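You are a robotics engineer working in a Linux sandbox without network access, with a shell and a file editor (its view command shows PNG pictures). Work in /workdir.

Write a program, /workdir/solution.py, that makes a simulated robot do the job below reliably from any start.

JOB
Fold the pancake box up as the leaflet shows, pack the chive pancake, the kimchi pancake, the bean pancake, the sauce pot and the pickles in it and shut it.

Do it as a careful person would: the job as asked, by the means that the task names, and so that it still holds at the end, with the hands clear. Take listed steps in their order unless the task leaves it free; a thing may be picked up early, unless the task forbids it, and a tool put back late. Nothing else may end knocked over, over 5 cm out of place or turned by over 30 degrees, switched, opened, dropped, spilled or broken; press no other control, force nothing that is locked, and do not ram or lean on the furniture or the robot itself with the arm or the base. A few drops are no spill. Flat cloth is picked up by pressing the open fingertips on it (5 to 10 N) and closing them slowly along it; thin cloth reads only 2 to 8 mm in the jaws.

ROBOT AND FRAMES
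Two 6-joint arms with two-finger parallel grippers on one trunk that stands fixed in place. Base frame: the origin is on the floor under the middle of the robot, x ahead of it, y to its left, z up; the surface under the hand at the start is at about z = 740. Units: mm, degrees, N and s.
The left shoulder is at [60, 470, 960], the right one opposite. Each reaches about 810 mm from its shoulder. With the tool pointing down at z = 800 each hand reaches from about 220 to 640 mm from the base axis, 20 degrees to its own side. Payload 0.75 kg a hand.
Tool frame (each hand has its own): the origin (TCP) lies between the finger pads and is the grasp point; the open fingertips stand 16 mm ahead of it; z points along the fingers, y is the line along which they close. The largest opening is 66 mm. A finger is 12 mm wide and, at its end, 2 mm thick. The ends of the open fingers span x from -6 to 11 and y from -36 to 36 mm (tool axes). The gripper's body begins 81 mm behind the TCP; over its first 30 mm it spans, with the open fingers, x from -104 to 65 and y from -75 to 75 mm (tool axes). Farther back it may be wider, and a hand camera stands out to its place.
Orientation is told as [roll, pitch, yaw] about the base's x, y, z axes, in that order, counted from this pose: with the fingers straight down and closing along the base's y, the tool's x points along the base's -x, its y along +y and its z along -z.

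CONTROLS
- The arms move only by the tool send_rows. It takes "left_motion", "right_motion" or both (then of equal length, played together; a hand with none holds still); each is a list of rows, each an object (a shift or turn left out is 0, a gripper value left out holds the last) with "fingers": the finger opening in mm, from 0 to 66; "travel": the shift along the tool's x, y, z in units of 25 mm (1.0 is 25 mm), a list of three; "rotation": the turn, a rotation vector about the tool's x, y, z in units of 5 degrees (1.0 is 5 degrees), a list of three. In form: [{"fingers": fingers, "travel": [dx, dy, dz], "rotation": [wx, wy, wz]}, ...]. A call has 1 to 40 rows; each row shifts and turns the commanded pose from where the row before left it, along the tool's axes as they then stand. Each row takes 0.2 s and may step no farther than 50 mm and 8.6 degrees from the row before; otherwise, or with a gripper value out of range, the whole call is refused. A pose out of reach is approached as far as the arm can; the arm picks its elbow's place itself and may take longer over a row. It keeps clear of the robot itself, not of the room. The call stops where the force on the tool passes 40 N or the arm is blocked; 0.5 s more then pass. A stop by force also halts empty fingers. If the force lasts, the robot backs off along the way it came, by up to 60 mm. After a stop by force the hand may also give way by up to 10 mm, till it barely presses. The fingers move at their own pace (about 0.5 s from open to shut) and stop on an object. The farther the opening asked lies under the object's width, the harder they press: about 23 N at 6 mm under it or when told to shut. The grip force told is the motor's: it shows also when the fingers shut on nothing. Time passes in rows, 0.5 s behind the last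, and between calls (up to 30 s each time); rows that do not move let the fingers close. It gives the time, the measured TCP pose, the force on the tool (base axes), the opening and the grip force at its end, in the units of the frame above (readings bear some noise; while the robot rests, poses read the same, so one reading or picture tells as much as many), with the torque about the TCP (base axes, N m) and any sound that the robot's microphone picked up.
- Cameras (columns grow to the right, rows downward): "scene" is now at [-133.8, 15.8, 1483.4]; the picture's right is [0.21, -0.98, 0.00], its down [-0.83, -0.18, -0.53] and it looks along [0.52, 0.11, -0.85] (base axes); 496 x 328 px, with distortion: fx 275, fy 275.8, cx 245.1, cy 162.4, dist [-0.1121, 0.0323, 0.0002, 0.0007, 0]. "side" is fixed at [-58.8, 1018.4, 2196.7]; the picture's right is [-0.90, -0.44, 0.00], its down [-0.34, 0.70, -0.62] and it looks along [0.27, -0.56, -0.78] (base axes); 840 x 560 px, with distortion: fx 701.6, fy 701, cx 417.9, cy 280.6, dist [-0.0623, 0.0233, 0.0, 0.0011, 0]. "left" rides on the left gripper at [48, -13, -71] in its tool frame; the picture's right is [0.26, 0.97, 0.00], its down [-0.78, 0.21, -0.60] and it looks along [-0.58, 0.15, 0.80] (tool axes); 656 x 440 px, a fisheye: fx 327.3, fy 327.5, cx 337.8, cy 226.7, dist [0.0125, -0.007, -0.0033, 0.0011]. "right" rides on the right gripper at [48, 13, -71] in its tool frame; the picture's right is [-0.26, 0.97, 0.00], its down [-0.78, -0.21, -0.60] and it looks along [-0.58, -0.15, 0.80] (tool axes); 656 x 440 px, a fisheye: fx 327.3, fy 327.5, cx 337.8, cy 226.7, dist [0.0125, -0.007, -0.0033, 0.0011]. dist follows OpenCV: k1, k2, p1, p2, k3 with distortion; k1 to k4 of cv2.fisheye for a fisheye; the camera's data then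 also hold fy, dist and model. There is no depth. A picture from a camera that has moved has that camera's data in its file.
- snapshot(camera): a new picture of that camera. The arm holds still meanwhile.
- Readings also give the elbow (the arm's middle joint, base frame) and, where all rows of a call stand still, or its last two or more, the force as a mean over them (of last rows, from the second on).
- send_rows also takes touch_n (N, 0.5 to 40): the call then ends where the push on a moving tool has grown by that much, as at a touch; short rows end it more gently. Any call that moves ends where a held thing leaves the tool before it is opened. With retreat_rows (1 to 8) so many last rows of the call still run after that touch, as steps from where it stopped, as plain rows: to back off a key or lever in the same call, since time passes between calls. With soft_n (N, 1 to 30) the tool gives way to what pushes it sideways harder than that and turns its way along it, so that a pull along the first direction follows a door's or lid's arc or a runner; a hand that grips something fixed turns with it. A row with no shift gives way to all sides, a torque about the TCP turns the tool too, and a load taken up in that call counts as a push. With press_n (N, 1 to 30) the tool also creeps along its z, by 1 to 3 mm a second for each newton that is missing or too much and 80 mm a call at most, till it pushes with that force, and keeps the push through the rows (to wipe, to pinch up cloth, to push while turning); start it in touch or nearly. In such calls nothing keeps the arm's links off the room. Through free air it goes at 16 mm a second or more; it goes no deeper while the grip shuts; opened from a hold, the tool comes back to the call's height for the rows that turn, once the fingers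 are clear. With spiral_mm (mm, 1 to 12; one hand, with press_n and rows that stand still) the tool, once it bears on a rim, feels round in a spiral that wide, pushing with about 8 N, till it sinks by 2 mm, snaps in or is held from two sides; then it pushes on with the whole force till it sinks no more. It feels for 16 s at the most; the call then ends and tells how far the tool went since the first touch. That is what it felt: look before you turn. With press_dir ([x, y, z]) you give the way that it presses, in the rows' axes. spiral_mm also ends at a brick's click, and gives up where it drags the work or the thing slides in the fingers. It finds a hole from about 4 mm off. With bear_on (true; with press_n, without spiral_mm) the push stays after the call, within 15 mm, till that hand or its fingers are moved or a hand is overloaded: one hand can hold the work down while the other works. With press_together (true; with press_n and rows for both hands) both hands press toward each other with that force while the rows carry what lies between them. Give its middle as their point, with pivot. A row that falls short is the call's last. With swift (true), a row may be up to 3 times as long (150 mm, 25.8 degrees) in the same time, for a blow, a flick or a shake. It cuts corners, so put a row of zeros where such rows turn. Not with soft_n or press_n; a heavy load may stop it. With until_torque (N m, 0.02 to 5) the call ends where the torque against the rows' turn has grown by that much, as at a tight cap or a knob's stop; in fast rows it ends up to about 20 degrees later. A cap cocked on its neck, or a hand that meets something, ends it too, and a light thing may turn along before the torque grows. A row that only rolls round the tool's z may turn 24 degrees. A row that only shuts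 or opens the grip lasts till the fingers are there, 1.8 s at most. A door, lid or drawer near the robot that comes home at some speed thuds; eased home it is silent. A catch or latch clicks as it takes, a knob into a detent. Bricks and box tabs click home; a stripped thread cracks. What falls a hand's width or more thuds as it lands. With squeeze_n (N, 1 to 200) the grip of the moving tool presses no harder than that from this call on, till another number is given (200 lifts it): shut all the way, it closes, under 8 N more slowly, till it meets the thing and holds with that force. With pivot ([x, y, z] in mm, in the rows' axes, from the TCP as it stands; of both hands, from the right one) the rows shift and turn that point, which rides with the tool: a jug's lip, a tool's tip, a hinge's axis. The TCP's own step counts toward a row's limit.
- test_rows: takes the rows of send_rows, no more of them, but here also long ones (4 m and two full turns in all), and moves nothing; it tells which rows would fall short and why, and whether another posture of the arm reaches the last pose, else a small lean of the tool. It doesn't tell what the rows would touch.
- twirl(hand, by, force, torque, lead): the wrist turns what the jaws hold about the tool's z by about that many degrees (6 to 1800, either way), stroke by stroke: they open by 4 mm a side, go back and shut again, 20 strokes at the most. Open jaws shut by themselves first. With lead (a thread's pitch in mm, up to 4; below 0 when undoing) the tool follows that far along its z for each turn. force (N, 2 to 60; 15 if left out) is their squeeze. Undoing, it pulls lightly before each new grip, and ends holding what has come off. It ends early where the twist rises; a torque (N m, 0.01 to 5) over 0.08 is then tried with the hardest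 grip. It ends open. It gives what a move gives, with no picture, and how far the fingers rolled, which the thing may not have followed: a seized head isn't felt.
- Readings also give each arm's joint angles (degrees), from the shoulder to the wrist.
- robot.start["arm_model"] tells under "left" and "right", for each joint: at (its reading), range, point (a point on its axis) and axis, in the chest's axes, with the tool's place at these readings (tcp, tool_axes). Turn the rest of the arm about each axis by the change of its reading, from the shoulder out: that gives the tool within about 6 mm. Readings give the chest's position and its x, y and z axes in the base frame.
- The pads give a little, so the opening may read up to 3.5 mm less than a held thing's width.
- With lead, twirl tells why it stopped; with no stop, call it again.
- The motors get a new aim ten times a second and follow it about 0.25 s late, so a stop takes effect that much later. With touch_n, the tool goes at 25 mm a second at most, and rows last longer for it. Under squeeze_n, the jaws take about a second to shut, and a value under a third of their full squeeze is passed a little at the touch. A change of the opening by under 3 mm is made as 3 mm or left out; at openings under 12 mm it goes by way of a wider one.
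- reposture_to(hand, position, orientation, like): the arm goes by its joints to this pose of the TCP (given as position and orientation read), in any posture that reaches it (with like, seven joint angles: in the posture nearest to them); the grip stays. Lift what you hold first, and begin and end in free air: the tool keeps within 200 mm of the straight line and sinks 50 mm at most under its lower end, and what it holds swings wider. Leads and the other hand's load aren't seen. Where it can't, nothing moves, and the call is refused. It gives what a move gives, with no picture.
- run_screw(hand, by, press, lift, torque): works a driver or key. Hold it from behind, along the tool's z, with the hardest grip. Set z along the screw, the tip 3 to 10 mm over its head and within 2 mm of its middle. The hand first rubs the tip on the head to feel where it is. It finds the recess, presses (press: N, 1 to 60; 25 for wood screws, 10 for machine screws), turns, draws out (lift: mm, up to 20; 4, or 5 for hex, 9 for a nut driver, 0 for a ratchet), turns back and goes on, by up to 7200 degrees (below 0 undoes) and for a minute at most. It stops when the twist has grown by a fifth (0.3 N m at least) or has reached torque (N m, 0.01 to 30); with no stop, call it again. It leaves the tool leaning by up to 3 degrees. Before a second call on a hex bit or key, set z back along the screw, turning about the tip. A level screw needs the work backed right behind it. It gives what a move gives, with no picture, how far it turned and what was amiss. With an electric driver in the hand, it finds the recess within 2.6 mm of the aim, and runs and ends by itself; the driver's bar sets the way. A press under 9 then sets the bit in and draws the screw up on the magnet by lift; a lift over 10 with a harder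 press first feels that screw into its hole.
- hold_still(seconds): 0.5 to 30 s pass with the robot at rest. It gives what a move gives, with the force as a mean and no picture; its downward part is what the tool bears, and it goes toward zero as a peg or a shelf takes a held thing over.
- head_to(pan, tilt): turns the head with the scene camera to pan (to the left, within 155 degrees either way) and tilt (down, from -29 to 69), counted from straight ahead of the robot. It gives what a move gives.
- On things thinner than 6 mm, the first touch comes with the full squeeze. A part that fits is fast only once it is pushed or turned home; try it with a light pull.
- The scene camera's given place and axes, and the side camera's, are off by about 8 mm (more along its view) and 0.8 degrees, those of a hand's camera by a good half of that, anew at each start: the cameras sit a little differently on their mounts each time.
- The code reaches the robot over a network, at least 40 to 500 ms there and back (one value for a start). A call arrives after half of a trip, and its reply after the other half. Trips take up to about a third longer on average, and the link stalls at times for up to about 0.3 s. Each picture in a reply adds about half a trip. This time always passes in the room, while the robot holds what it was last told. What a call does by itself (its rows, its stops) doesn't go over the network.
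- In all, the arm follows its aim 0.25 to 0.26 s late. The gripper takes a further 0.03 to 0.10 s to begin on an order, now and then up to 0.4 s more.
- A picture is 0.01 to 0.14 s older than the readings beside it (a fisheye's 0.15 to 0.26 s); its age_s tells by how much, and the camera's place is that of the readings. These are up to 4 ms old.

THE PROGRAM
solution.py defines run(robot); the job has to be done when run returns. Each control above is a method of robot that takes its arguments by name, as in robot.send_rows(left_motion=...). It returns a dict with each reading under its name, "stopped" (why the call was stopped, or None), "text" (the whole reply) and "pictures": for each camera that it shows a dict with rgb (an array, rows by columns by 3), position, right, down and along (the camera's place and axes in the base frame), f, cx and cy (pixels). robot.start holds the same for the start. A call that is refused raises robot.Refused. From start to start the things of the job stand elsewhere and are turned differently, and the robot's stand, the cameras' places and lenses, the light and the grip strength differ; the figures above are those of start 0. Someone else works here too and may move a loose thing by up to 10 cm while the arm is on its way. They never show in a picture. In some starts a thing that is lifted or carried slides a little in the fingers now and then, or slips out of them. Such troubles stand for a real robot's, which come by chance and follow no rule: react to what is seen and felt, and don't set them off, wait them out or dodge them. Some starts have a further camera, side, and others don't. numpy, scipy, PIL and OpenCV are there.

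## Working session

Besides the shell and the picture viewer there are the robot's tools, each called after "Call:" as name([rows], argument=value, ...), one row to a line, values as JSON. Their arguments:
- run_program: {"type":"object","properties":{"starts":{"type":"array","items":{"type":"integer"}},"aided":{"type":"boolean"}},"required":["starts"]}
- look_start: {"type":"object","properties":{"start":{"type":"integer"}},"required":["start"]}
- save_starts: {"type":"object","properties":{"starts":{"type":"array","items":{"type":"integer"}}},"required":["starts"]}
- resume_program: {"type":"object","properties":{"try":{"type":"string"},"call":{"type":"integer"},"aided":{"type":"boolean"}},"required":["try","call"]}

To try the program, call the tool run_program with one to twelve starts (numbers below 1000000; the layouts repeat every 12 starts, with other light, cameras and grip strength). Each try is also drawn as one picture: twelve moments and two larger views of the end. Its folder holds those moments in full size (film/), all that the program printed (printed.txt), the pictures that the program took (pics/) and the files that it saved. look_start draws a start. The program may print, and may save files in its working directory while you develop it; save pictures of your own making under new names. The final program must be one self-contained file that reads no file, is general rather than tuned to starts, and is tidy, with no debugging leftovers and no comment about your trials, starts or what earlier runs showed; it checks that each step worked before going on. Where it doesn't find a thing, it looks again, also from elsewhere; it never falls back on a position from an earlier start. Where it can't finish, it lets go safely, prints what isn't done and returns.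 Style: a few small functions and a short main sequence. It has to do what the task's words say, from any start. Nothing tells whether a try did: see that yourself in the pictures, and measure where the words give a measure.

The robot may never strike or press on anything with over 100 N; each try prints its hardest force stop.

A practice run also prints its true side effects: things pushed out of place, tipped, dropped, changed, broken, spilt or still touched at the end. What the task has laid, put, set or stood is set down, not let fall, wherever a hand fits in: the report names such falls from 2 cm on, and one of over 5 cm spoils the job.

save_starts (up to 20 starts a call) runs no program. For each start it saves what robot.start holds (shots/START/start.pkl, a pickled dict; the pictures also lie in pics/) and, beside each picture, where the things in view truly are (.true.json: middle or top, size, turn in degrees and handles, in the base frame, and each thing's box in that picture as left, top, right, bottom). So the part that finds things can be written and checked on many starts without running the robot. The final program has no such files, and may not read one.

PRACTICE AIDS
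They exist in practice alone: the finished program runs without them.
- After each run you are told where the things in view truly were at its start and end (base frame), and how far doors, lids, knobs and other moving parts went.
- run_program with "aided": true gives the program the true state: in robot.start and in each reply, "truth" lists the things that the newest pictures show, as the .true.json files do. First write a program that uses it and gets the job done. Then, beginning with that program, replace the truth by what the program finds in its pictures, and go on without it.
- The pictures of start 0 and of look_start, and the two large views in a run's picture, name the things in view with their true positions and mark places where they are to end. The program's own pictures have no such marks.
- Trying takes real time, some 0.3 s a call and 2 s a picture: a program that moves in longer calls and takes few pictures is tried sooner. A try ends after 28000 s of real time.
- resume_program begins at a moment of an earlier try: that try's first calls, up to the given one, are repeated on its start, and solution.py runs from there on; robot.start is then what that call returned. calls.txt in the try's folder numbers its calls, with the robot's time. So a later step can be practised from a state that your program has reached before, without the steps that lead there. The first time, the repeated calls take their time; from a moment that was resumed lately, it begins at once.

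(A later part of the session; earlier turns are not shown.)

```bash
cd /workdir/w && cat fold.py box.py
```

```text
# ---------------------------------------------------------------- holding and moving the box

def heel(axes):
    """How far a slanted fingertip's lower corner lies under its middle."""
    return 5 * abs(axes[2, 0])


def hold(rig, arm, x, y, tilt, z=4, force=18):
    """Pin the box to the table with shut fingertips."""
    axes = rig.tilted(arm, *tilt)
    spot = pose([x, y, z + heel(axes)], axes)
    rig.approach(arm, spot.moved(10 * Z))
    rig.go(arm, spot, spot.pushing(-force * Z), step=5)


def work(rig, arm, *poses, step=3, wait=1):
    """Move one hand while the other, which holds the box, leans against its push."""
    holder, plan = rig.other(arm), rig.line(arm, poses, step)
    against = [(holder.aim, holder.gap, holder.push * Z - 0.6 * push * [1, 1, 0]) for _, _, push in plan]
    rig.play({arm: plan, holder: against}, wait)


def insist(rig, arm, most, seconds):
    """Push harder, up to `most` newtons, till the fingers are where they should be; then let the crease set."""
    for _ in range(4):
        aim = rig.aimed(arm)
        way = unit(aim.push)
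        lag = (aim.at - rig.reached(arm).at) @ way
        give = unit(arm.push) @ arm.compliance() @ unit(arm.push)
        if lag < 1 or aim.push @ way > most - 0.05:
            break
        work(rig, arm, aim.pushing(aim.push + min(lag / give, most / 4, most - aim.push @ way) * way))
    rig.call("hold_still", seconds=seconds)


def on_the_way(frame, x, share):
    """The box's frame when it has made this share of the way to lie square, x in front of the robot."""
    return frame.moved(share * np.array([x - frame.origin[0], -frame.origin[1], -atan(*frame.axes[1::-1, 0])]))


def place(rig, x):
    """Drag the box, under a fingertip of each hand, till it lies square, x in front of the robot."""
    spots = {rig.front: pose([0, -45, 3.5], rig.tilted(rig.front, -8, 15, 0)),
             rig.back: pose([20, 270, 3], rig.tilted(rig.back, 0, 0, 0))}
    for _ in range(8):
        start, goal = rig.frame, on_the_way(rig.frame, x, 1)
        shift, turn = np.linalg.norm(goal.origin - start.origin), acos(start.axes[0, 0])
        rig.say(f'place {shift:.0f} {turn:.1f}')  #DEV
        if shift < 9 and turn < 2:
            return
        rig.travel({arm: spot.above(15) for arm, spot in spots.items()})
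        rig.play({arm: rig.line(arm, [spot, spot.pushing(-13 * Z)], 4) for arm, spot in spots.items()})
        plans = {arm: [] for arm in spots}
        for share in np.linspace(0, 1, int(shift / 6 + turn) + 3):
            rig.frame = on_the_way(start, x, share)
            for arm, spot in spots.items():
                friction = 6.5 * unit(goal.world(spot.at) - start.world(spot.at))
                plans[arm].append((arm.inverse(*rig.frame.world_pose(spot), arm.aim), 0, friction - 13 * Z))
        rig.play(plans, 3)
        rig.say('drag', rig.back); rig.say('drag', rig.front)  #DEV
        watch(rig, *rig.arms)
        look(rig)
    raise Trouble("the box does not slide to where both hands reach it")


# ---------------------------------------------------------------- folding

def pinned(rig, holder, pin):
    """Have a hand pin the box, and see that the box has not moved before it got there."""
    tries = 0
    while not holder.push.any():
        if (tries := tries + 1) > 4:
            raise Trouble("the box cannot be held down")
        pin(rig)
        meant = rig.aimed(holder).at
        look(rig)
        if np.linalg.norm(rig.aimed(holder).at - meant) > 5:
            watch(rig, holder)


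def crease(rig, arm, name, least, pin, bend):
    """Pin the box and bend a crease, a little farther each time, till it stays at `least` degrees or more."""
    for extra in (0, 4, 7, 9, 10):
        with rig.trying():
            pinned(rig, rig.other(arm), pin)
            bend(extra)
        watch(rig, *[hand for hand in rig.arms if hand is arm or not hand.push.any()])
        look(rig, name)
        if rig.angles[name] >= least - extra / 3:
            return
    raise Trouble(f"the box's {name} does not stay folded")


def pry(rig, arm, hinge, out, length, axes, lift, push, heights):
    """Press an open finger on a flat panel's edge and lift it by friction, so that a fingertip then fits under it."""
    def finger(reach, z, slope, inward=0, upward=0):
        return pose(hinge + reach * out + (z + heel(axes)) * Z, lean(out, slope) @ axes, 66, out, upward * Z - inward * out)
    r = length - 1
    rig.approach(arm, finger(r + 7, 10, 10))
    for top in heights:
        work(rig, arm, finger(r + 6, 0, 10, 0, -3), finger(r, 0, 10, 0.4 * push, -3), finger(r, 0, 12, push, -2), step=2)
        rig.say('in', arm)  #DEV
        work(rig, arm, *[finger(r * cos(a), r * sin(a), 12 + a / 3, push, lift * min(a / 18, 1) - push * sin(a))
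                         for a in np.linspace(0, top, 7)[1:]], step=5, wait=3)
        rig.say('lift', arm)  #DEV
        work(rig, arm, finger(r * cos(0.7 * top), r * sin(0.7 * top), 12 + top / 4.5, 0.6 * push),
             *[finger(reach, r * sin(top / 3), 12 + top / 4.5) for reach in (r, r + 7)], step=5)


def on_edge(hinge, out, length, axes, angle, force, hug):
    """An open finger under a panel's edge at this angle, pushing it on with `force` and toward its crease with `hug`."""
    along, onward = cos(angle) * out + sin(angle) * Z, cos(angle) * Z - sin(angle) * out
    edge, steep = hinge + 1.5 * Z + length * along - 1.5 * onward, max(angle, 62)
    tip = edge - min(np.interp(angle, [25, 70], [8, 13]), edge[2]) * (cos(steep) * out + sin(steep) * Z)
    return pose(tip + heel(axes) * Z, axes, np.interp(angle, [20, 90], [60, 30]), out,
                force * onward - np.interp(angle, [30, 70], [min(hug, 3 * force), 0]) * along)


ENDS = {"far": 1, "near": -1}
SIDE_TILTS = {"near": ((0, 20, 90), (0, 36, 65)), "far": ((0, 38, 90), (0, 36, 105))}


def on_side(rig, end, angle, force):
    out = ENDS[end] * X
    axes = lean(out, np.interp(angle, [50, 110], [22, 8])) @ rig.tilted(rig.back, *SIDE_TILTS[end][0])
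    return on_edge(101.5 * out + 50 * Y, out, 48.2, axes, angle, force, 6)


def fold_side(rig, end):
    """Raise a side and bend it far over, so that it springs back to upright."""
    arm, name, out = rig.back, end + " side", ENDS[end] * X

    def pin(_):
        place(rig, {"near": 460, "far": 362}[end])
        hold(rig, rig.front, 35 * ENDS[end], 0, SIDE_TILTS[end][1])

    def lift_edge(extra):
        pry(rig, arm, 101.5 * out + 22 * Y, out, 48.2, rig.tilted(arm, *SIDE_TILTS[end][0]), 7, 16 + extra / 4, (36,))
        rig.angles[name] = 9

    def bend(extra):
        if rig.angles.get(name, 0) < 7:
            crease(rig, arm, name, 7, pin, lift_edge)
        first, most = max(8, rig.angles[name] - 15), 153 + extra * (rig.angles[name] > 60)
        rig.approach(arm, on_side(rig, end, first, 0).moved(8 * out))
        work(rig, arm, on_side(rig, end, first, 0),
             *[on_side(rig, end, a, np.interp(a, [first - 4, first + 25, 135, 150], [0, 6.5, 6.5, 9]))
               for a in np.linspace(first + 2, most, 15)], step=6)
        rig.say('arc', arm)  #DEV
        if rig.reached(arm).at[2] > rig.aimed(arm).at[2] - 8:
            insist(rig, arm, 15 + extra / 2, 5)
            rig.say('held', arm)  #DEV
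            rig.angles.update({name: 88, end + " front ear": -22, end + " back ear": -22})
        work(rig, arm, *[on_side(rig, end, a, max(0, a - 88) / 8.6) for a in range(140, 69, -10)], step=6)
    watch(rig, *rig.arms)
    crease(rig, arm, name, 86, pin, bend)


EAR_TILTS = {"far": ((7, 28, 71), (-27, 20, 90)), "near": ((27, 15, 35), (29, 28, 92))}


def propping(rig, holder, end, gap):
    """One fingertip on the floor of the box and, when wide open, the other against the inside of a side."""
    sign, y, axes = ENDS[end], 52 * rig.side(holder), rig.tilted(holder, *EAR_TILTS[end][1])
    span, z = 66 * abs(axes[:, 1]), 4 + heel(axes)
    return pose([sign * (98.5 + 0.14 * (z + span[2]) - span[0] - 5 * abs(axes[0, 0])), y, z], axes, gap, -sign * X)


def on_ear(rig, arm, end, angle, force):
    """Shut fingers behind an ear's upper edge when the ear stands at this angle."""
    out, way, axes = ENDS[end] * X, rig.side(arm) * Y, rig.tilted(arm, *EAR_TILTS[end][0])
    up, inward = sin(86) * Z + cos(86) * out, cos(86) * Z - sin(86) * out
    along, onward = cos(angle) * way + sin(angle) * inward, cos(angle) * inward - sin(angle) * way
    shaft = 18 * axes[:, 2] / (axes[:, 2] @ up)
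    edge = 101.5 * out + 93.3 * way + 1.5 * Z + 46 * up + (np.interp(angle, [0, 60], [42, 36]) + shaft @ along / 2) * along
    return pose(edge - max(9, 4 - shaft @ onward) * onward - shaft, axes, push=force * onward)


def fold_ear(rig, arm, end):
    """Turn an ear far in, so that it springs back to square, while the other hand props its side."""
    name, most, least = (end + " back ear", 160, 90) if arm is rig.back else (end + " front ear", 143, 80)
    holder = rig.other(arm)

    def bend(extra):
        first = 45 if rig.angles.get(name, 0) > 60 else -55
        rig.go(holder, propping(rig, holder, end, 66).pushing(-14 * Z), step=3)
        rig.travel({arm: on_ear(rig, arm, end, first, 0)}, 75)
        work(rig, arm, *[on_ear(rig, arm, end, a, np.interp(a, [-20, 10], [0, 1.6]))
                         for a in np.linspace(first + 10, most + extra, 15)], step=9)
        insist(rig, arm, 4, 3)
        rig.say('held', arm)  #DEV
        work(rig, arm, *[on_ear(rig, arm, end, a, max(0, a - 85) / 38) for a in np.linspace(135, 70, 6)], step=9)
        rig.go(holder, propping(rig, holder, end, 40).pushing(-14 * Z), step=3)
        rig.angles[name] = least + 5

    def pin(_):
        place(rig, 395)
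        loose = propping(rig, holder, end, 40)
        rig.approach(holder, loose.moved(10 * Z))
        rig.go(holder, loose, loose.pushing(-14 * Z), step=3)
    watch(rig, *rig.arms)
    crease(rig, arm, name, least, pin, bend)


AT_FRONT = lean(-X, 10) @ DOWN


def on_front(angle, force):
    axes = lean(-Y, np.interp(angle, [50, 95], [22, 0])) @ AT_FRONT
    return on_edge(-96.5 * Y, -Y, 100.5, axes, angle, force, 3)


def pin_for_front(rig):
    place(rig, 395)
    hold(rig, rig.back, 13, 38, (8, 27, 68))


def raise_front(rig):
    """Bend the front wall up against the ears."""
    arm = rig.front

    def bend(extra):
        pry(rig, arm, -96.5 * Y, -Y, 100.5, DOWN, 3.3, 9 + extra / 4, (9, 32))
        work(rig, arm, on_front(4, 0).moved(-8 * Y))
        work(rig, arm, on_front(4, 0), on_front(4, 1),
             *[on_front(a, np.interp(a, [5, 35], [1, 3.3])) for a in np.linspace(10, 95, 12)], step=8, wait=8)
        rig.say('up', arm)  #DEV
        work(rig, arm, *[on_front(a, np.interp(a, [50, 95], [0, 3.3])) for a in np.linspace(90, 35, 6)], step=8)
        rig.angles["front"] = 47
    watch(rig, *rig.arms)
    crease(rig, arm, "front", 38, pin_for_front, bend)


def rolling(front, curl):
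    """A fingertip on the inner wall, at this angle of the front wall and this sum of the two creases above it."""
    a = front + curl - 90
    tip = folded("inner", np.array([0, -184.5, -1]), {"front": front, "top": curl / 2, "inner": curl / 2})
    return pose(tip - np.interp(a, [0, 20, 90], [1.5, 5, 0]) * Y, lean(-Y, np.interp(a, [-30, 5], [25, 0])) @ AT_FRONT,
                np.interp(a, [-50, 5, 20, 70, 110, 140], [0, 30, 30, 56, 56, 42]), Y,
                np.interp(a, [-45, 0, 80, 110, 160], [0, 3, 7, 7, 0]) * rot(X, -a) @ Y)


TAP_TILTS = {"far": (3, 34, 110), "near": (27, 14, 21)}


def tap_side(rig, end):
    """Nudge a side, which the prop has eased outward, upright again."""
    arm, sign, axes = rig.front, ENDS[end], rig.tilted(rig.front, *TAP_TILTS[end])
    shaft = 15 * axes[:, 2] / axes[2, 2]
    touch = pose([sign * (103 + max(8 - sign * shaft[0], 4)), -70 - shaft[1], 34], axes)
    rig.travel({arm: touch.moved(26 * sign * X)})
    work(rig, arm, touch.pushing(-2 * sign * X))
    rig.say('tap', arm)  #DEV
    work(rig, arm, touch.moved(22 * sign * X))


def seat_tabs(rig):
    """Pinch the double wall at its foot, ease the grip while pushing down, then press on the wall's top."""
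    arm, axes = rig.front, AT_FRONT
    for _ in range(3):
        work(rig, arm, pose([0, -85, 7], axes, 28, push=-8 * Z))
        insist(rig, arm, 20, 0.5)
        rig.say('down', arm)  #DEV
        work(rig, arm, pose([0, -93.3, 7], axes, 8), pose([0, -93.3, 7], axes), step=2, wait=5)
        rig.say('shut', arm)  #DEV
        if arm.opening < 12:
            break
    pinched = arm.opening < 12
    for squeeze_n in (12, 6, 3):
        rig.go(arm, pose([0, -93.3, 3], axes, push=-16 * Z), step=2, wait=3, squeeze_n=squeeze_n)
        rig.say(f'ease {arm.grip:.1f}', arm)  #DEV
    rig.go(arm, pose([0, -93.3, 8], axes, 24), wait=5)
    rig.go(arm, pose([0, -93.3, 70], axes, 24), squeeze_n=200)
    if pinched:
        ridge = pose([0, -90, 53], rig.tilted(arm, 0, 0, -74))
        rig.approach(arm, ridge.moved(10 * Z), 70)
        rig.go(arm, ridge, ridge.pushing(-26 * Z), step=3, wait=3)
        rig.say('press', arm)  #DEV


def lock_front(rig):
    """Roll the inner wall over the ears and press its tabs in, till they are heard to click."""
    arm, clicks = rig.front, rig.clicks
    straight = [(front, 0) for front in np.linspace(42, 90, 6)] + [(90, curl) for curl in range(30, 141, 10)]
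    curled = [(48, 50), (48, 75), (48, 100), (64, 100), (80, 100), (95, 100), (95, 115), (92, 130), (90, 140)]

    def bend(_):
        astride = pose([0, -85, 20], AT_FRONT, 28, push=-5 * Z)
        if rig.angles["front"] < 80:
            for end in ENDS:
                tap_side(rig, end)
            path = [rolling(*angles) for angles in (curled if "inner" in rig.angles else straight)]
            rig.approach(arm, path[0].moved(-25 * Y, push=0 * Z))
            work(rig, arm, *path, astride, step=5)
            rig.say('over', arm)  #DEV
        else:
            rig.approach(arm, pose([0, -90, 20], AT_FRONT, 36))
        rig.angles = dict.fromkeys([*rig.angles, "top", "inner"], 89.5)
        seat_tabs(rig)
    for _ in range(4):
        crease(rig, arm, "front", 83, pin_for_front, bend)
        if rig.clicks > clicks:
            return
    raise Trouble("the tabs of the front wall do not click home")


def pin_for_lid(rig):
    hold(rig, rig.front, 0, 0, (0, 25, 90))


def raise_back(rig):
    """Bend the back wall up by the far end of the lid."""
    arm = rig.back

    def hook(a):
        return pose([0, 96.5 + 247.5 * cos(a), 2 + 247.5 * sin(a)], lean(Y, np.interp(a, [40, 95], [48, 36])) @ DOWN, 66, Y)

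    def bend(extra):
        pry(rig, arm, 96.5 * Y, Y, 271.5, DOWN, 1.2, 7 + extra / 3, (36,))
        work(rig, arm, hook(1).moved(30 * Y), hook(1), step=8)
        work(rig, arm, *map(hook, np.linspace(3, 103, 14)), step=14, wait=15)
        rig.say('up', arm)  #DEV
        work(rig, arm, *map(hook, np.linspace(95, 38, 8)), step=14)
        rig.go(arm, rig.aimed(arm).backed(50))
        rig.angles.update(back=33, lid=12)
    watch(rig, *rig.arms)
    place(rig, 395)
    crease(rig, arm, "back", 20, pin_for_lid, bend)


def jaws(rig, name, along, swing, roll, spot, gap, sink=0):
    """Jaws that reach round a rim of the lid, at a spot (outward, upward) from the crease of the panel there."""
    _, out, crease_at, _ = PANELS[name]
    axis = np.cross(out, Z)
    y = rot(axis, roll) @ Z
    z = rot(y, swing) @ rot(axis, roll) @ -out
    at = (crease_at + spot[0]) * out + along * abs(axis) + (1.5 + spot[1]) * Z
    at, *ends = folded("lid", at + [0 * Z, np.cross(z, y), -y, z], {**rig.angles, "back": rig.angles["back"] - sink})
    return pose(at, (ends - at).T, gap)


def twist(rig, name, along, swing, most, sink=0):
    """Take a wing or the flap between the fingers and turn it about its crease."""
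    arm = rig.back

    def grip(a, gap=0):
        spot = (27 - sink / 2) * np.array([cos(a), sin(a)])
        return jaws(rig, name, along, swing, a, spot, gap, np.interp(a, [55, most], [0, sink]))
    rig.travel({arm: grip(0, 60).backed(50)}, 265)
    rig.go(arm, grip(0, 60))
    rig.settle(arm)
    rig.go(arm, grip(0), wait=4)
    rig.say('grip', arm)  #DEV
    if arm.opening > 1:
        rig.go(arm, *map(grip, np.linspace(0, most, 8)), wait=5)
        rig.say('twist', arm)  #DEV
        rig.go(arm, *map(grip, np.linspace(most, most - 56, 4)))
        rig.angles[name] = 0.52 * most
    loose = rig.aimed(arm).moved(0, gap=24)
    rig.go(arm, loose, wait=3)
    rig.go(arm, loose.backed(45))


def squeeze(rig, name, most):
    """Press a half-folded wing nearly flat on the lid, with one finger behind the lid."""
    arm, sign = rig.back, ENDS[name.split()[0]]

    def grip(a, more):
        tip, edge = np.array([-23, -1.5]), 40 * np.array([cos(a), sin(a)])
        roll = atan(*(edge - tip))
        spot = (tip + edge) / 2 + np.clip(roll / 8, -3, 3) * np.array([cos(roll), -sin(roll)])
        return jaws(rig, name, 293, sign * (90 - 0.37 * roll), -roll, spot, np.linalg.norm(edge - tip) + more)
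    wide = jaws(rig, name, 293, sign * 87, -10, (-3, 20), 66)
    rig.travel({arm: wide.backed(85)}, 250)
    rig.go(arm, wide)
    rig.settle(arm)
    rig.go(arm, grip(73, -2).moved(0, gap=66), grip(73, -2), wait=3)
    rig.say('touch', arm)  #DEV
    rig.go(arm, *[grip(a, np.interp(a, [73, 150], [-2, -5])) for a in np.linspace(73, most, 9)], step=4, wait=25)
    rig.say('squeeze', arm)  #DEV
    loose = grip(118, 0).moved(0, gap=66)
    rig.go(arm, grip(135, -2), grip(118, 0), loose, step=4, wait=3)
    rig.go(arm, loose.backed(85))
    rig.angles[name] = 94


def fold_wing(rig, end):
    name = end + " wing"
    crease(rig, rig.back, name, 55, pin_for_lid, lambda extra: twist(rig, name, 292, 68 * ENDS[end], 130))
    crease(rig, rig.back, name, 84, pin_for_lid, lambda extra: squeeze(rig, name, 151 + extra))


def fold_flap(rig):
    crease(rig, rig.back, "flap", 50, pin_for_lid, lambda extra: twist(rig, "flap", -30, 20, 115 + extra, 20))


def fold_box(rig):
    for end in ("near", "far"):
        fold_side(rig, end)
    for arm in (rig.back, rig.front):
        for end in ENDS:
            fold_ear(rig, arm, end)
    raise_front(rig)
    lock_front(rig)
    raise_back(rig)
    for end in ENDS:
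        fold_wing(rig, end)
    fold_flap(rig)


# ---------------------------------------------------------------- the box

def both_halves(half):
    return half + [(-x, y) for x, y in half[::-1]]


def blank():
    """Each panel's parent, the way it runs from its crease, the crease's place that way, and its outline."""
    panels = {
        "base": (None, X, 0, both_halves([(101.5, -96.5), (101.5, 96.5)])),
        "front": ("base", -Y, 96.5, both_halves([(101.5, -96.5), (101.5, -144.7)])),
        "top": ("front", -Y, 144.7, both_halves([(99, -144.7), (98.5, -151.2)])),
        "inner": ("top", -Y, 151.2, both_halves([(98.5, -151.2), (95.5, -197)])),
        "back": ("base", Y, 96.5, both_halves([(101.5, 96.5), (101.5, 144.7)])),
        "lid": ("back", Y, 144.7, both_halves([(97, 144.7), (97, 328)])),
        "flap": ("lid", Y, 328, both_halves([(92.4, 328), (80.5, 368)]))}
    for s, end in ((1, "far "), (-1, "near ")):
        for name, parent, way, crease, outline in (
                ("side", "base", s * X, 101.5, [(101.5, -93.3), (149.7, -93.3), (149.7, 93.3), (101.5, 93.3)]),
                ("front ear", end + "side", -Y, 93.3,
                 [(103.5, -93.3), (103.5, -152.4), (137.7, -152.4), (147.7, -131.5), (147.7, -93.3)]),
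                ("back ear", end + "side", Y, 93.3,
                 [(103.5, 93.3), (103.5, 149), (137.7, 149), (147.7, 129), (147.7, 93.3)]),
                ("tab", "inner", -Y, 197, [(36, -197), (38, -200), (72, -200), (74, -197)]),
                ("wing", "lid", s * X, 97, [(97, 149), (105, 153), (115.2, 159.8), (125.2, 172.8),
                                            (137, 194.5), (137, 305.5), (97, 321.5)])):
            panels[end + name] = (parent, way, crease, [(s * x, y) for x, y in outline])
    return panels


PANELS = blank()
LID_PARTS = ("back", "lid", "far wing", "near wing", "flap")


def folded(name, points, angles):
    """Where points of a panel of the flat blank lie when the creases stand at these angles."""
    while name:
        parent, way, crease, _ = PANELS[name]
        hinge = crease * way + 1.5 * Z
        points, name = (points - hinge) @ rot(np.cross(way, Z), angles.get(name, 0)).T + hinge, parent
    return points
```

```bash
cd /workdir/w && cat pack.py main.py core.py
```

```text
# ---------------------------------------------------------------- the food

LOOKOUTS = [(470, 370, 200, 0), (350, 250, 180, 0), (530, 420, 190, 25), (270, 400, 190, 0), (400, 520, 190, 10),
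            (550, 240, 180, 25), (610, 450, 170, 25), (380, 370, 190, 10), (270, 570, 200, 0), (270, 220, 200, 0),
            (320, 60, 200, 10), (420, 80, 200, 15)]
ANY_YAW = range(0, 180, 10)


def survey(rig, foods):
    """Look over the table with both hands till these foods have been seen."""
    missing = list(foods)
    for x, y, z, pitch in LOOKOUTS:
        goals = {arm: rig.at([x, y * np.sign(arm.shoulder[1]), TABLE + z], lean(-X, pitch) @ DOWN, 66)
                 for arm in rig.arms if y > 150 or arm is rig.front}
        rig.travel({arm: goal.above(headroom(rig, arm) + 20) for arm, goal in goals.items()}, headroom(rig, rig.back))
        for view in [hand_view(rig, arm) for arm in goals]:
            for food in list(missing):
                if place_seen := spot(view, food):
                    rig.foods[food] = place_seen[:2]
                    missing.remove(food)
        if not missing:
            return
    raise Trouble(f"the {missing[0].name} is not to be seen")


def headroom(rig, arm):
    """How high an arm's fingertips must go to pass over the box."""
    return max(80, card(rig.angles).edges[:, 0, 2].max() + 35 if arm is rig.back else 0) if rig.angles else 50


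def grip_for(arm, middle, yaws, pitch):
    """The easiest tool axes of this pitch that reach a spot with the jaws along one of the yaws, or None."""
    options = []
    for axes in [upright(yaw + half) @ rot(Y, -pitch) for yaw in yaws for half in (0, 180)]:
        tips = middle, middle + 100 * Z
        q = np.max([abs(arm.inverse(tip, axes, EASY)) for tip in tips], 0)
        if max(np.linalg.norm(arm.wrist(tip, axes)) for tip in tips) < 582 and q[1] < 68 and q[4] < 120 and q[5] < 150:
            options.append((q[3] + q[5], axes))
    return min(options, key=lambda option: option[0], default=(0, None))[1]


def yaws_of(food, yaw):
    return [yaw] if food.length > food.width else ANY_YAW


def locate(rig, arm, food):
    """Find a food from close above, starting where it was last seen."""
    for aside, most_off in ((0, 5), (0, 6), (30, 7), (-30, 9), (15, 11), (-15, 20)):
        middle, yaw = rig.foods[food]
        grips = (grip_for(arm, middle, yaws, pitch) for yaws in (yaws_of(food, yaw), ANY_YAW) for pitch in range(0, 49, 8))
        axes = next((axes for axes in grips if axes is not None), None)
        if axes is None:
            raise Trouble(f"the {food.name} lies out of reach")
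        above = rig.at(middle + 95 * Z + axes @ [22, aside, 0] - 40 * axes[:, 2] * [1, 1, 0], axes, 66)
        far = np.linalg.norm((above.at - rig.aimed(arm).at)[:2]) > 70
        rig.travel({arm: above}, headroom(rig, arm) if far else 80)
        beside = [(other, *rig.foods[other]) for other in rig.packed if other.length > other.width]
        place_seen = spot(hand_view(rig, arm), food, 3 * (abs(rig.frame.local(middle)) < 100).all(), beside)
        rig.say(f'locate {food.name} {place_seen and (place_seen[0] - middle, round(place_seen[2], 1))}')  #DEV
        if not place_seen:
            survey(rig, [food])
            continue
        rig.foods[food] = place_seen[:2]
        if np.linalg.norm(place_seen[0] - middle) < 25 and place_seen[2] < most_off:
            return place_seen[:2]
    raise Trouble(f"the {food.name} is not to be seen clearly")


def pick_up(rig, arm, food, grip):
    """Lift a food gently, unless it has been moved meanwhile. Tells whether the hand has it."""
    rig.approach(arm, grip.moved(25 * Z), 60)
    share = share_seen(hand_view(rig, arm), food, *rig.foods[food])
    rig.say(f'there {share:.2f}')  #DEV
    if share < 0.55:
        return False
    rig.go(arm, grip, step=8)
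    rig.say('down', arm)  #DEV
    rig.go(arm, grip.moved(0, gap=0), wait=10, squeeze_n=4)
    rig.say(f'grip {arm.opening:.1f} {arm.grip:.1f}')  #DEV
    rig.go(arm, rig.aimed(arm).moved(18 * Z), step=6)
    return holding(rig, arm, food)


def holding(rig, arm, food):
    """Whether a food is felt or seen between the fingers."""
    tip, axes = arm.where()
    share = share_seen(hand_view(rig, arm), food, tip - (food.height - 12) * Z, atan(axes[1, 0], axes[0, 0]))
    rig.say(f'holding {share:.2f} {arm.opening:.1f} {arm.grip:.1f}')  #DEV
    return arm.opening > 25 and (share > 0.3 or arm.grip > 1.5)


def set_down(rig, arm, food, grip):
    """Take a lifted food to its goal and lower it there. Tells whether it stayed in the hand so far."""
    height, grip = headroom(rig, arm), grip.moved(0, gap=arm.gap)
    rig.go(arm, rig.aimed(arm).above(height), step=12)
    rig.play({arm: rig.swing(arm, grip.above(height), 20)})
    rig.go(arm, grip.above(65), step=15)
    if not holding(rig, arm, food):
        return False
    rig.settle(arm)
    rig.go(arm, grip.moved(10 * Z), step=8)
    rig.go(arm, grip, step=3, wait=2)
    rig.say('set', arm)  #DEV
    return True


def carry(rig, arm, food, goal, yaws, steepest):
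    """Pick a food up and set it down at `goal`. Tells whether the arm reaches both places."""
    middle, yaw = rig.foods[food]
    for pitch in range(0, steepest + 1, 4):
        take, leave = grip_for(arm, middle, yaws_of(food, yaw), pitch), grip_for(arm, goal, yaws, pitch)
        if take is not None and leave is not None:
            break
    else:
        return False
    depth = max(food.height - 14, 3 + heel(take))
    start, end = (rig.at(at + depth * Z + 8 * axes[:, 2] * [1, 1, 0], axes, 66) for at, axes in ((middle, take), (goal, leave)))
    if pick_up(rig, arm, food, start) and set_down(rig, arm, food, end):
        rig.foods[food] = goal, atan(leave[1, 0], leave[0, 0])
    loose = rig.aimed(arm).moved(0, gap=max(arm.gap, food.width + 4))
    rig.go(arm, loose, wait=4)
    rig.go(arm, loose.above(70), step=10, squeeze_n=200)
    return True


def rake(rig, arm, food):
    """Draw a food that lies too far off for a grip nearer, with both fingertips behind it."""
    middle, yaw = rig.foods[food]
    away = unit((middle - arm.shoulder) * [1, 1, 0])
    if food.length > food.width:
        away = max((rot(Z, yaw + turn) @ X for turn in (0, 90, 180, 270)), key=away.dot)
    axes = upright(atan(away[1], away[0])) @ rot(Y, -34)
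    behind = middle + (22 + max(food.width, food.length * abs(away @ rot(Z, yaw) @ X)) / 2) * away + 7 * Z
    rig.approach(arm, rig.at(behind + 25 * Z, axes, 40), 60)
    rig.go(arm, rig.at(behind, axes, 40), rig.at(behind - 100 * away, axes, 40), rig.at(behind - 90 * away, axes, 40), step=6)
    rig.foods[food] = middle - 90 * away, yaw


def work_room(rig):
    """Points of the table that the box passes over, and that the hands come close to as they fold it."""
    frames = [on_the_way(rig.frame, x, share) for x, share in ((460, 0.4), (460, 0.7), (460, 1), (410, 1), (362, 1))]
    hands = on_the_way(rig.frame, 395, 1).world([(x, y, 0) for x in (-40, 20) for y in (-215, 400, 430, 460)])
    return cKDTree(np.vstack([frame.world(card({}).edges[:, 0]) for frame in frames] + [hands]))


def set_aside(rig, arm, food):
    """Move a food to the nearest free spot within easy reach."""
    spots = rig.table
    room = work_room(rig).query(spots)[0]
    for other, (middle, _) in rig.foods.items():
        if other is not food:
            room = np.minimum(room, np.linalg.norm(spots - middle, axis=1) - other.length / 2)
    reach = np.linalg.norm((spots - arm.shoulder)[:, :2], axis=1)
    cost = (np.linalg.norm(spots - rig.foods[food][0], axis=1) + 30 * np.maximum(0, food.length / 2 + 32 - room)
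            + 30 * np.maximum(0, abs(reach - 420) - 130))
    if not carry(rig, arm, food, spots[cost.argmin()], ANY_YAW, 32):
        rake(rig, arm, food)


def arm_for(rig, food):
    return rig.arms[int(rig.foods[food][0][1] < 0)]


def clear_table(rig):
    """Find the food, and move what lies in the way of the folding."""
    survey(rig, FOODS)
    for food in FOODS:
        arm, room = arm_for(rig, food), work_room(rig)

        def in_the_way(middle, yaw):
            half = (food.length - food.width) / 2 * rot(Z, yaw) @ X
            return room.query([middle - half, middle + half])[0].min() < food.width / 2 + 18
        tries = 0
        while in_the_way(*rig.foods[food]) and in_the_way(*locate(rig, arm, food)):
            if (tries := tries + 1) > 4:
                raise Trouble(f"the {food.name} stays in the way")
            with rig.trying():
                set_aside(rig, arm, food)
            locate(rig, arm, food)


SLOTS = [(45, 32, 90), (-45, 32, 90), (0, -48, 90), (59, -47, 50), (-59, -47, 130)]


def pack(rig, food):
    """Lay a food in its slot in the box; the slots of the long pancakes are on the side of the arm that brings them."""
    arm, (x, y, turn) = arm_for(rig, food), SLOTS[FOODS.index(food)]
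    flip = rig.side(arm) if food.height < 20 else -rig.side(arm)
    for _ in range(6):
        watch(rig, *rig.arms)
        look(rig)
        other = rig.other(arm)
        rig.travel({other: rig.aimed(other).moved(90 * rig.side(other) * Y)}, 0)
        goal, way = rig.frame.world([x, flip * y, 3]), rig.frame.axes @ rot(Z, flip * turn) @ X
        locate(rig, arm, food)
        with rig.trying():
            if not carry(rig, arm, food, goal, [atan(way[1], way[0])], 28):
                set_aside(rig, arm, food)
        middle, yaw = locate(rig, arm, food)
        if np.linalg.norm(middle - goal) < 8 and (food.length == food.width or abs(way @ rot(Z, yaw) @ Y) < sin(10)):
            rig.packed.append(food)
            return
    raise Trouble(f"the {food.name} does not get into the box")


# ---------------------------------------------------------------- shutting

def on_lid(angle):
    """Shut fingers behind the lid, when back wall and lid together have turned by this angle."""
    at = folded("lid", np.array([-40, 295, -2]), {"back": min(angle - 6, 93), "lid": max(6, angle - 93)})
    axes = lean(-X, 10) @ lean(Y, np.interp(angle, [40, 150], [50, 45])) @ DOWN
    return pose(at, axes, push=np.interp(angle, [140, 145], [0, -3]) * Z)


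def lower_lid(rig):
    """Swing the lid over till its wings are inside and its flap is just above the front wall."""
    arm, first = rig.back, rig.angles["back"] + 0.75 * rig.angles["lid"] - 4
    hold(rig, rig.front, 0, -94, (-5, 45, 20), 52, 10)
    rig.travel({arm: on_lid(first).backed(65)}, 250)
    rig.go(arm, *map(on_lid, np.linspace(first, 100, 12)), step=10)
    rig.go(arm, *map(on_lid, range(105, 141, 5)), step=5)
    rig.say('at140', arm)  #DEV
    lifted = rig.aimed(rig.front).above(66)
    rig.go(rig.front, lifted, lifted.moved(10 * Z - 45 * Y))
    rig.go(arm, *map(on_lid, np.linspace(145, 163, 4)), step=5)
    rig.say('low', arm)  #DEV
    rig.angles.update(back=90, lid=73)


def fork(lid, flap, more=0):
    """One fingertip on the lid and the other on the flap, when their creases stand at these angles."""
    angles = {"back": 90, "lid": lid, "flap": flap}
    upper, lower = folded("lid", np.array([35, 298, 0]), angles), folded("flap", np.array([35, 350, 0]), angles)
    span = upper - lower
    return pose(upper + Z, lean(-Y, atan(span[2], span[1])) @ DOWN, np.linalg.norm(span) + more, Y)


def tuck_flap(rig):
    """Bend the flap in behind the front wall, with a finger behind the box as a stop."""
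    arm, ready = rig.front, fork(73, min(rig.angles["flap"], 75) - 3, 4)
    rig.travel({arm: ready.moved(15 * Z)})
    rig.go(arm, ready, step=8)
    rig.say('fork', arm)  #DEV
    stop = pose([0, 100, 36], rig.aimed(rig.back).axes)
    rig.go(rig.back, rig.aimed(rig.back).above(110), stop.moved([0, 25, 60]), stop.moved(25 * Y), stop.pushing(-2 * Y), step=10)
    work(rig, arm, *[fork(73, flap, -2).pushing((flap - 55) / 8 * Y) for flap in (60, 75, 90, 104)], wait=3)
    rig.say('push', arm)  #DEV
    work(rig, arm, *[fork(lid, flap, -2).pushing([0, 5, -2]) for lid, flap in ((77, 102), (81, 97))], step=2)
    rig.say('in', arm)  #DEV
    work(rig, arm, pose([35, -94, 56], rig.aimed(arm).axes, 42, -Y, -3 * Z))


def press_lid(rig):
    """Press the lid down with one fingertip till the other stands on the front wall."""
    level = pose([35, -93, 52], DOWN, 38, -Y, -3 * Z)
    if not rig.front.push.any():
        rig.approach(rig.front, level.above(90))
    work(rig, rig.front, level, level.pushing(-10 * Z), wait=25)
    rig.say('press', rig.front)  #DEV
    rig.play({arm: rig.line(arm, [rig.aimed(arm).above(80)], 5) for arm in rig.arms})
    rig.angles.update(lid=90, flap=90)


def shut(rig):
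    """Close the lid, and see that it stays level with the walls."""
    for tries in range(4):
        watch(rig, *rig.arms)
        look(rig, "lid")
        turned = rig.angles["back"] + rig.angles["lid"]
        if turned > 178:
            return
        if tries < 3:
            with rig.trying():
                if turned < 167:
                    lower_lid(rig)
                    watch(rig, rig.front)
                    look(rig, "flap")
                    tuck_flap(rig)
                press_lid(rig)
    raise Trouble("the lid does not stay down")


# ---------------------------------------------------------------- the job

def get_bearings(rig):
    rig.call("head_to", pan=0, tilt=52)
    if not any(calibrate(rig) for _ in range(3)):
        raise Trouble("the hands' pictures of the box do not agree")


def pack_all(rig):
    for food in FOODS:
        pack(rig, food)


def run(robot):
    rig = Rig(robot)
    to_do = [("finding the box", get_bearings), ("making room", clear_table), ("folding the box", fold_box),
             ("packing the food", pack_all), ("shutting the lid", shut)]
    try:
        while to_do:
            to_do[0][1](rig)
            del to_do[0]
    except (Trouble, robot.Refused) as trouble:
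        with suppress(Trouble, robot.Refused):
            rig.let_go()
            watch(rig, *rig.arms)
        print(f"Not done: {', '.join(name for name, _ in to_do)} ({trouble}).")
import re
import cv2
import numpy as np
from contextlib import contextmanager, suppress
from dataclasses import dataclass, replace
from scipy.spatial import cKDTree
from scipy.spatial.transform import Rotation

# ---------------------------------------------------------------- geometry

X, Y, Z = np.eye(3)
DOWN = np.diag([-1.0, 1.0, -1.0])
TABLE = 740.0


def rot(axis, degrees):
    """Rotation matrix about a unit axis."""
    return cv2.Rodrigues(np.radians(degrees) * np.asarray(axis, float))[0]


def unit(v):
    return np.asarray(v) / (np.linalg.norm(v, axis=-1, keepdims=True) + 1e-12)


def capped(v, most):
    return v * min(1, most / (np.linalg.norm(v) + 1e-12))


def turn_between(a, b):
    """Rotation vector, in degrees and in the axes a, that takes a to b."""
    return Rotation.from_matrix(a.T @ b).as_rotvec(degrees=True)


def sin(degrees):
    return np.sin(np.radians(degrees))


def cos(degrees):
    return np.cos(np.radians(degrees))


def atan(y, x):
    return np.degrees(np.arctan2(y, x))


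def acos(x):
    return np.degrees(np.arccos(np.clip(x, -1, 1)))


# ---------------------------------------------------------------- arms

UPPER, FORE, HAND, CRANK, REACH = 305.9, 300.0, 199.7, 11.3, 597
TIP = np.array([4.1, 0.0, 16.4])
GIVE = np.array([0.6, 0.216, 0.25, 1.5, 0.6, 2.0])  # degrees a joint yields per N m
EASY = np.array([0, 0, 0, 0, 40, 0])


class Arm:
    """One arm: its kinematics, and commands that allow for friction, sag and load."""

    def __init__(self, name, reply):
        self.name = name
        self.shoulder = np.array([60.0, 470.0 if name == "left" else -470.0, 960.0])
        self.signs = np.array([-1, 1, 1, -1, 1, -1]) if name == "left" else np.ones(6)
        self.offsets, self.mount = np.zeros(6), np.zeros(6)
        self.drag = np.array([[.05, .55, .4, .15, .1, .1], [0] * 6, [0, -.1, -.13, -.8, -.5, 0]]).T.copy()
        spread = np.array([[.1, .3, .3, .1, .1, .1], [0, .04, .04, 0, 0, 0], [0, .04, .04, .4, .3, 0]]).T
        self.doubt = np.array([np.diag(s ** 2) for s in spread])
        self.read(reply)
        self.rebase()

    def read(self, reply):
        angles = reply[self.name + "_orientation"]
        self.reading = (np.array(reply[self.name + "_position"], float),
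                        Rotation.from_euler("xyz", angles, degrees=True).as_matrix() @ DOWN)
        self.joints = np.delete(reply[self.name + "_joint angles"], 2) * self.signs
        self.force = np.array(reply[self.name + "_force"], float)  #DEV
        self.opening, self.grip = reply[self.name + "_opening"], reply[self.name + "_grip_force"]

    def rebase(self):
        """Take the measured pose as the commanded one, as the robot does after a stop."""
        self.command, self.unsure = self.reading, True
        self.aim = self.joints + self.offsets
        self.heading, self.trim = np.zeros(6), np.zeros(6)
        self.push = np.zeros(3)
        self.gap = self.opening

    def forward(self, q):
        """Fingertip midpoint and tool axes at the joint angles q."""
        waist = rot(Z, q[0])
        upper, fore = waist @ rot(Y, q[1] + CRANK), waist @ rot(Y, q[1] + q[2])
        axes = fore @ rot(Z, q[3]) @ rot(Y, q[4]) @ rot(Z, q[5])
        return self.shoulder + UPPER * upper[:, 2] + FORE * fore[:, 2] + axes @ (TIP + HAND * Z), axes

    def wrist(self, tip, axes):
        return tip - axes @ (TIP + HAND * Z) - self.shoulder

    def inverse(self, tip, axes, like):
        """The joint angles nearest to `like` that give this pose."""
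        wrist = self.wrist(tip, axes)
        span = np.clip(np.linalg.norm(wrist), 50, REACH)
        waist, slope = atan(wrist[1], wrist[0]), acos(unit(wrist)[2])
        upper = slope - acos((UPPER ** 2 + span ** 2 - FORE ** 2) / (2 * UPPER * span))
        fore = slope + acos((FORE ** 2 + span ** 2 - UPPER ** 2) / (2 * FORE * span))
        m = (rot(Z, waist) @ rot(Y, fore)).T @ axes
        roll, pitch, spin = atan(m[1, 2], m[0, 2]), acos(m[2, 2]), atan(m[2, 1], -m[2, 0])
        arm = [waist, upper - CRANK, fore - upper + CRANK]
        flipped = [roll - np.copysign(180, roll), -pitch, spin - np.copysign(180, spin)]
        return min(np.array([arm + [roll, pitch, spin], arm + flipped]), key=lambda q: abs(q - like).sum())

    def jacobian(self, q):
        """Fingertip travel in mm per degree of each joint."""
        tip = self.forward(q)[0]
        return np.array([self.forward(q + step)[0] - tip for step in 0.01 * np.eye(6)]).T * 100

    def compliance(self):
        """Fingertip travel in mm per newton."""
        jacobian = self.jacobian(self.aim)
        return jacobian * GIVE @ jacobian.T * 0.0573

    def where(self):
        """True fingertip midpoint and tool axes; the pose reading is finer than the joints' readings."""
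        (tip, axes), (read_tip, read_axes) = self.forward(self.joints + self.offsets), self.forward(self.joints)
        tcp, fine_axes = self.reading
        return tip + tcp + fine_axes @ TIP - read_tip, axes @ read_axes.T @ fine_axes

    def drag_terms(self):
        """Per joint: the way it moves, that times its load, and its load from gravity."""
        q = self.aim
        fore = rot(Y, q[1] + q[2])
        rolled = fore @ rot(Z, q[3])
        hand = 0.71 * np.cross(Z, rolled @ rot(Y, q[4]) @ Z)
        elbow = 3.75 * sin(q[1] + q[2]) + hand[1]
        load = np.array([0, elbow + 6.45 * sin(q[1] + CRANK), elbow, hand @ fore[:, 2], hand @ rolled[:, 1], 0])
        return np.c_[self.heading, self.heading * abs(load), load]

    def row(self, q, gap, push):
        """The row that brings the joints to q while the fingertips exert `push`."""
        self.heading = np.clip(self.heading + (q - self.aim) / 0.15, -1, 1)
        self.aim, self.gap, self.push = q, gap, push
        lead = (self.drag_terms() * self.drag).sum(1) + GIVE * (push @ self.jacobian(q)) * 0.0573
        tip, axes = self.forward(q - self.offsets + self.trim + lead)
        old_tcp, old_axes = self.command
        shift, turn = capped(tip - axes @ TIP - old_tcp, 48), capped(turn_between(old_axes, axes), 8.3)
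        self.command = (old_tcp + shift, old_axes @ rot(turn, 1))
        return {"travel": (shift @ old_axes / 25).tolist(), "rotation": (turn / 5).tolist(),
                "fingers": float(np.clip(gap, 0, 66))}

    def learn(self):
        """Refine friction and sag from where a move through free air came to rest."""
        if self.unsure:
            return
        tcp, axes = self.command
        lag = self.inverse(tcp + axes @ TIP, axes, self.joints) - self.joints
        for j, terms in enumerate(self.drag_terms()):
            if abs(terms[0]) > 0.99:
                gain = self.doubt[j] @ terms / (terms @ self.doubt[j] @ terms + 0.15 ** 2)
                self.drag[j] += gain * np.clip(lag[j] - terms @ self.drag[j], -0.6, 0.6)
                self.doubt[j] -= np.outer(gain, terms @ self.doubt[j])
```

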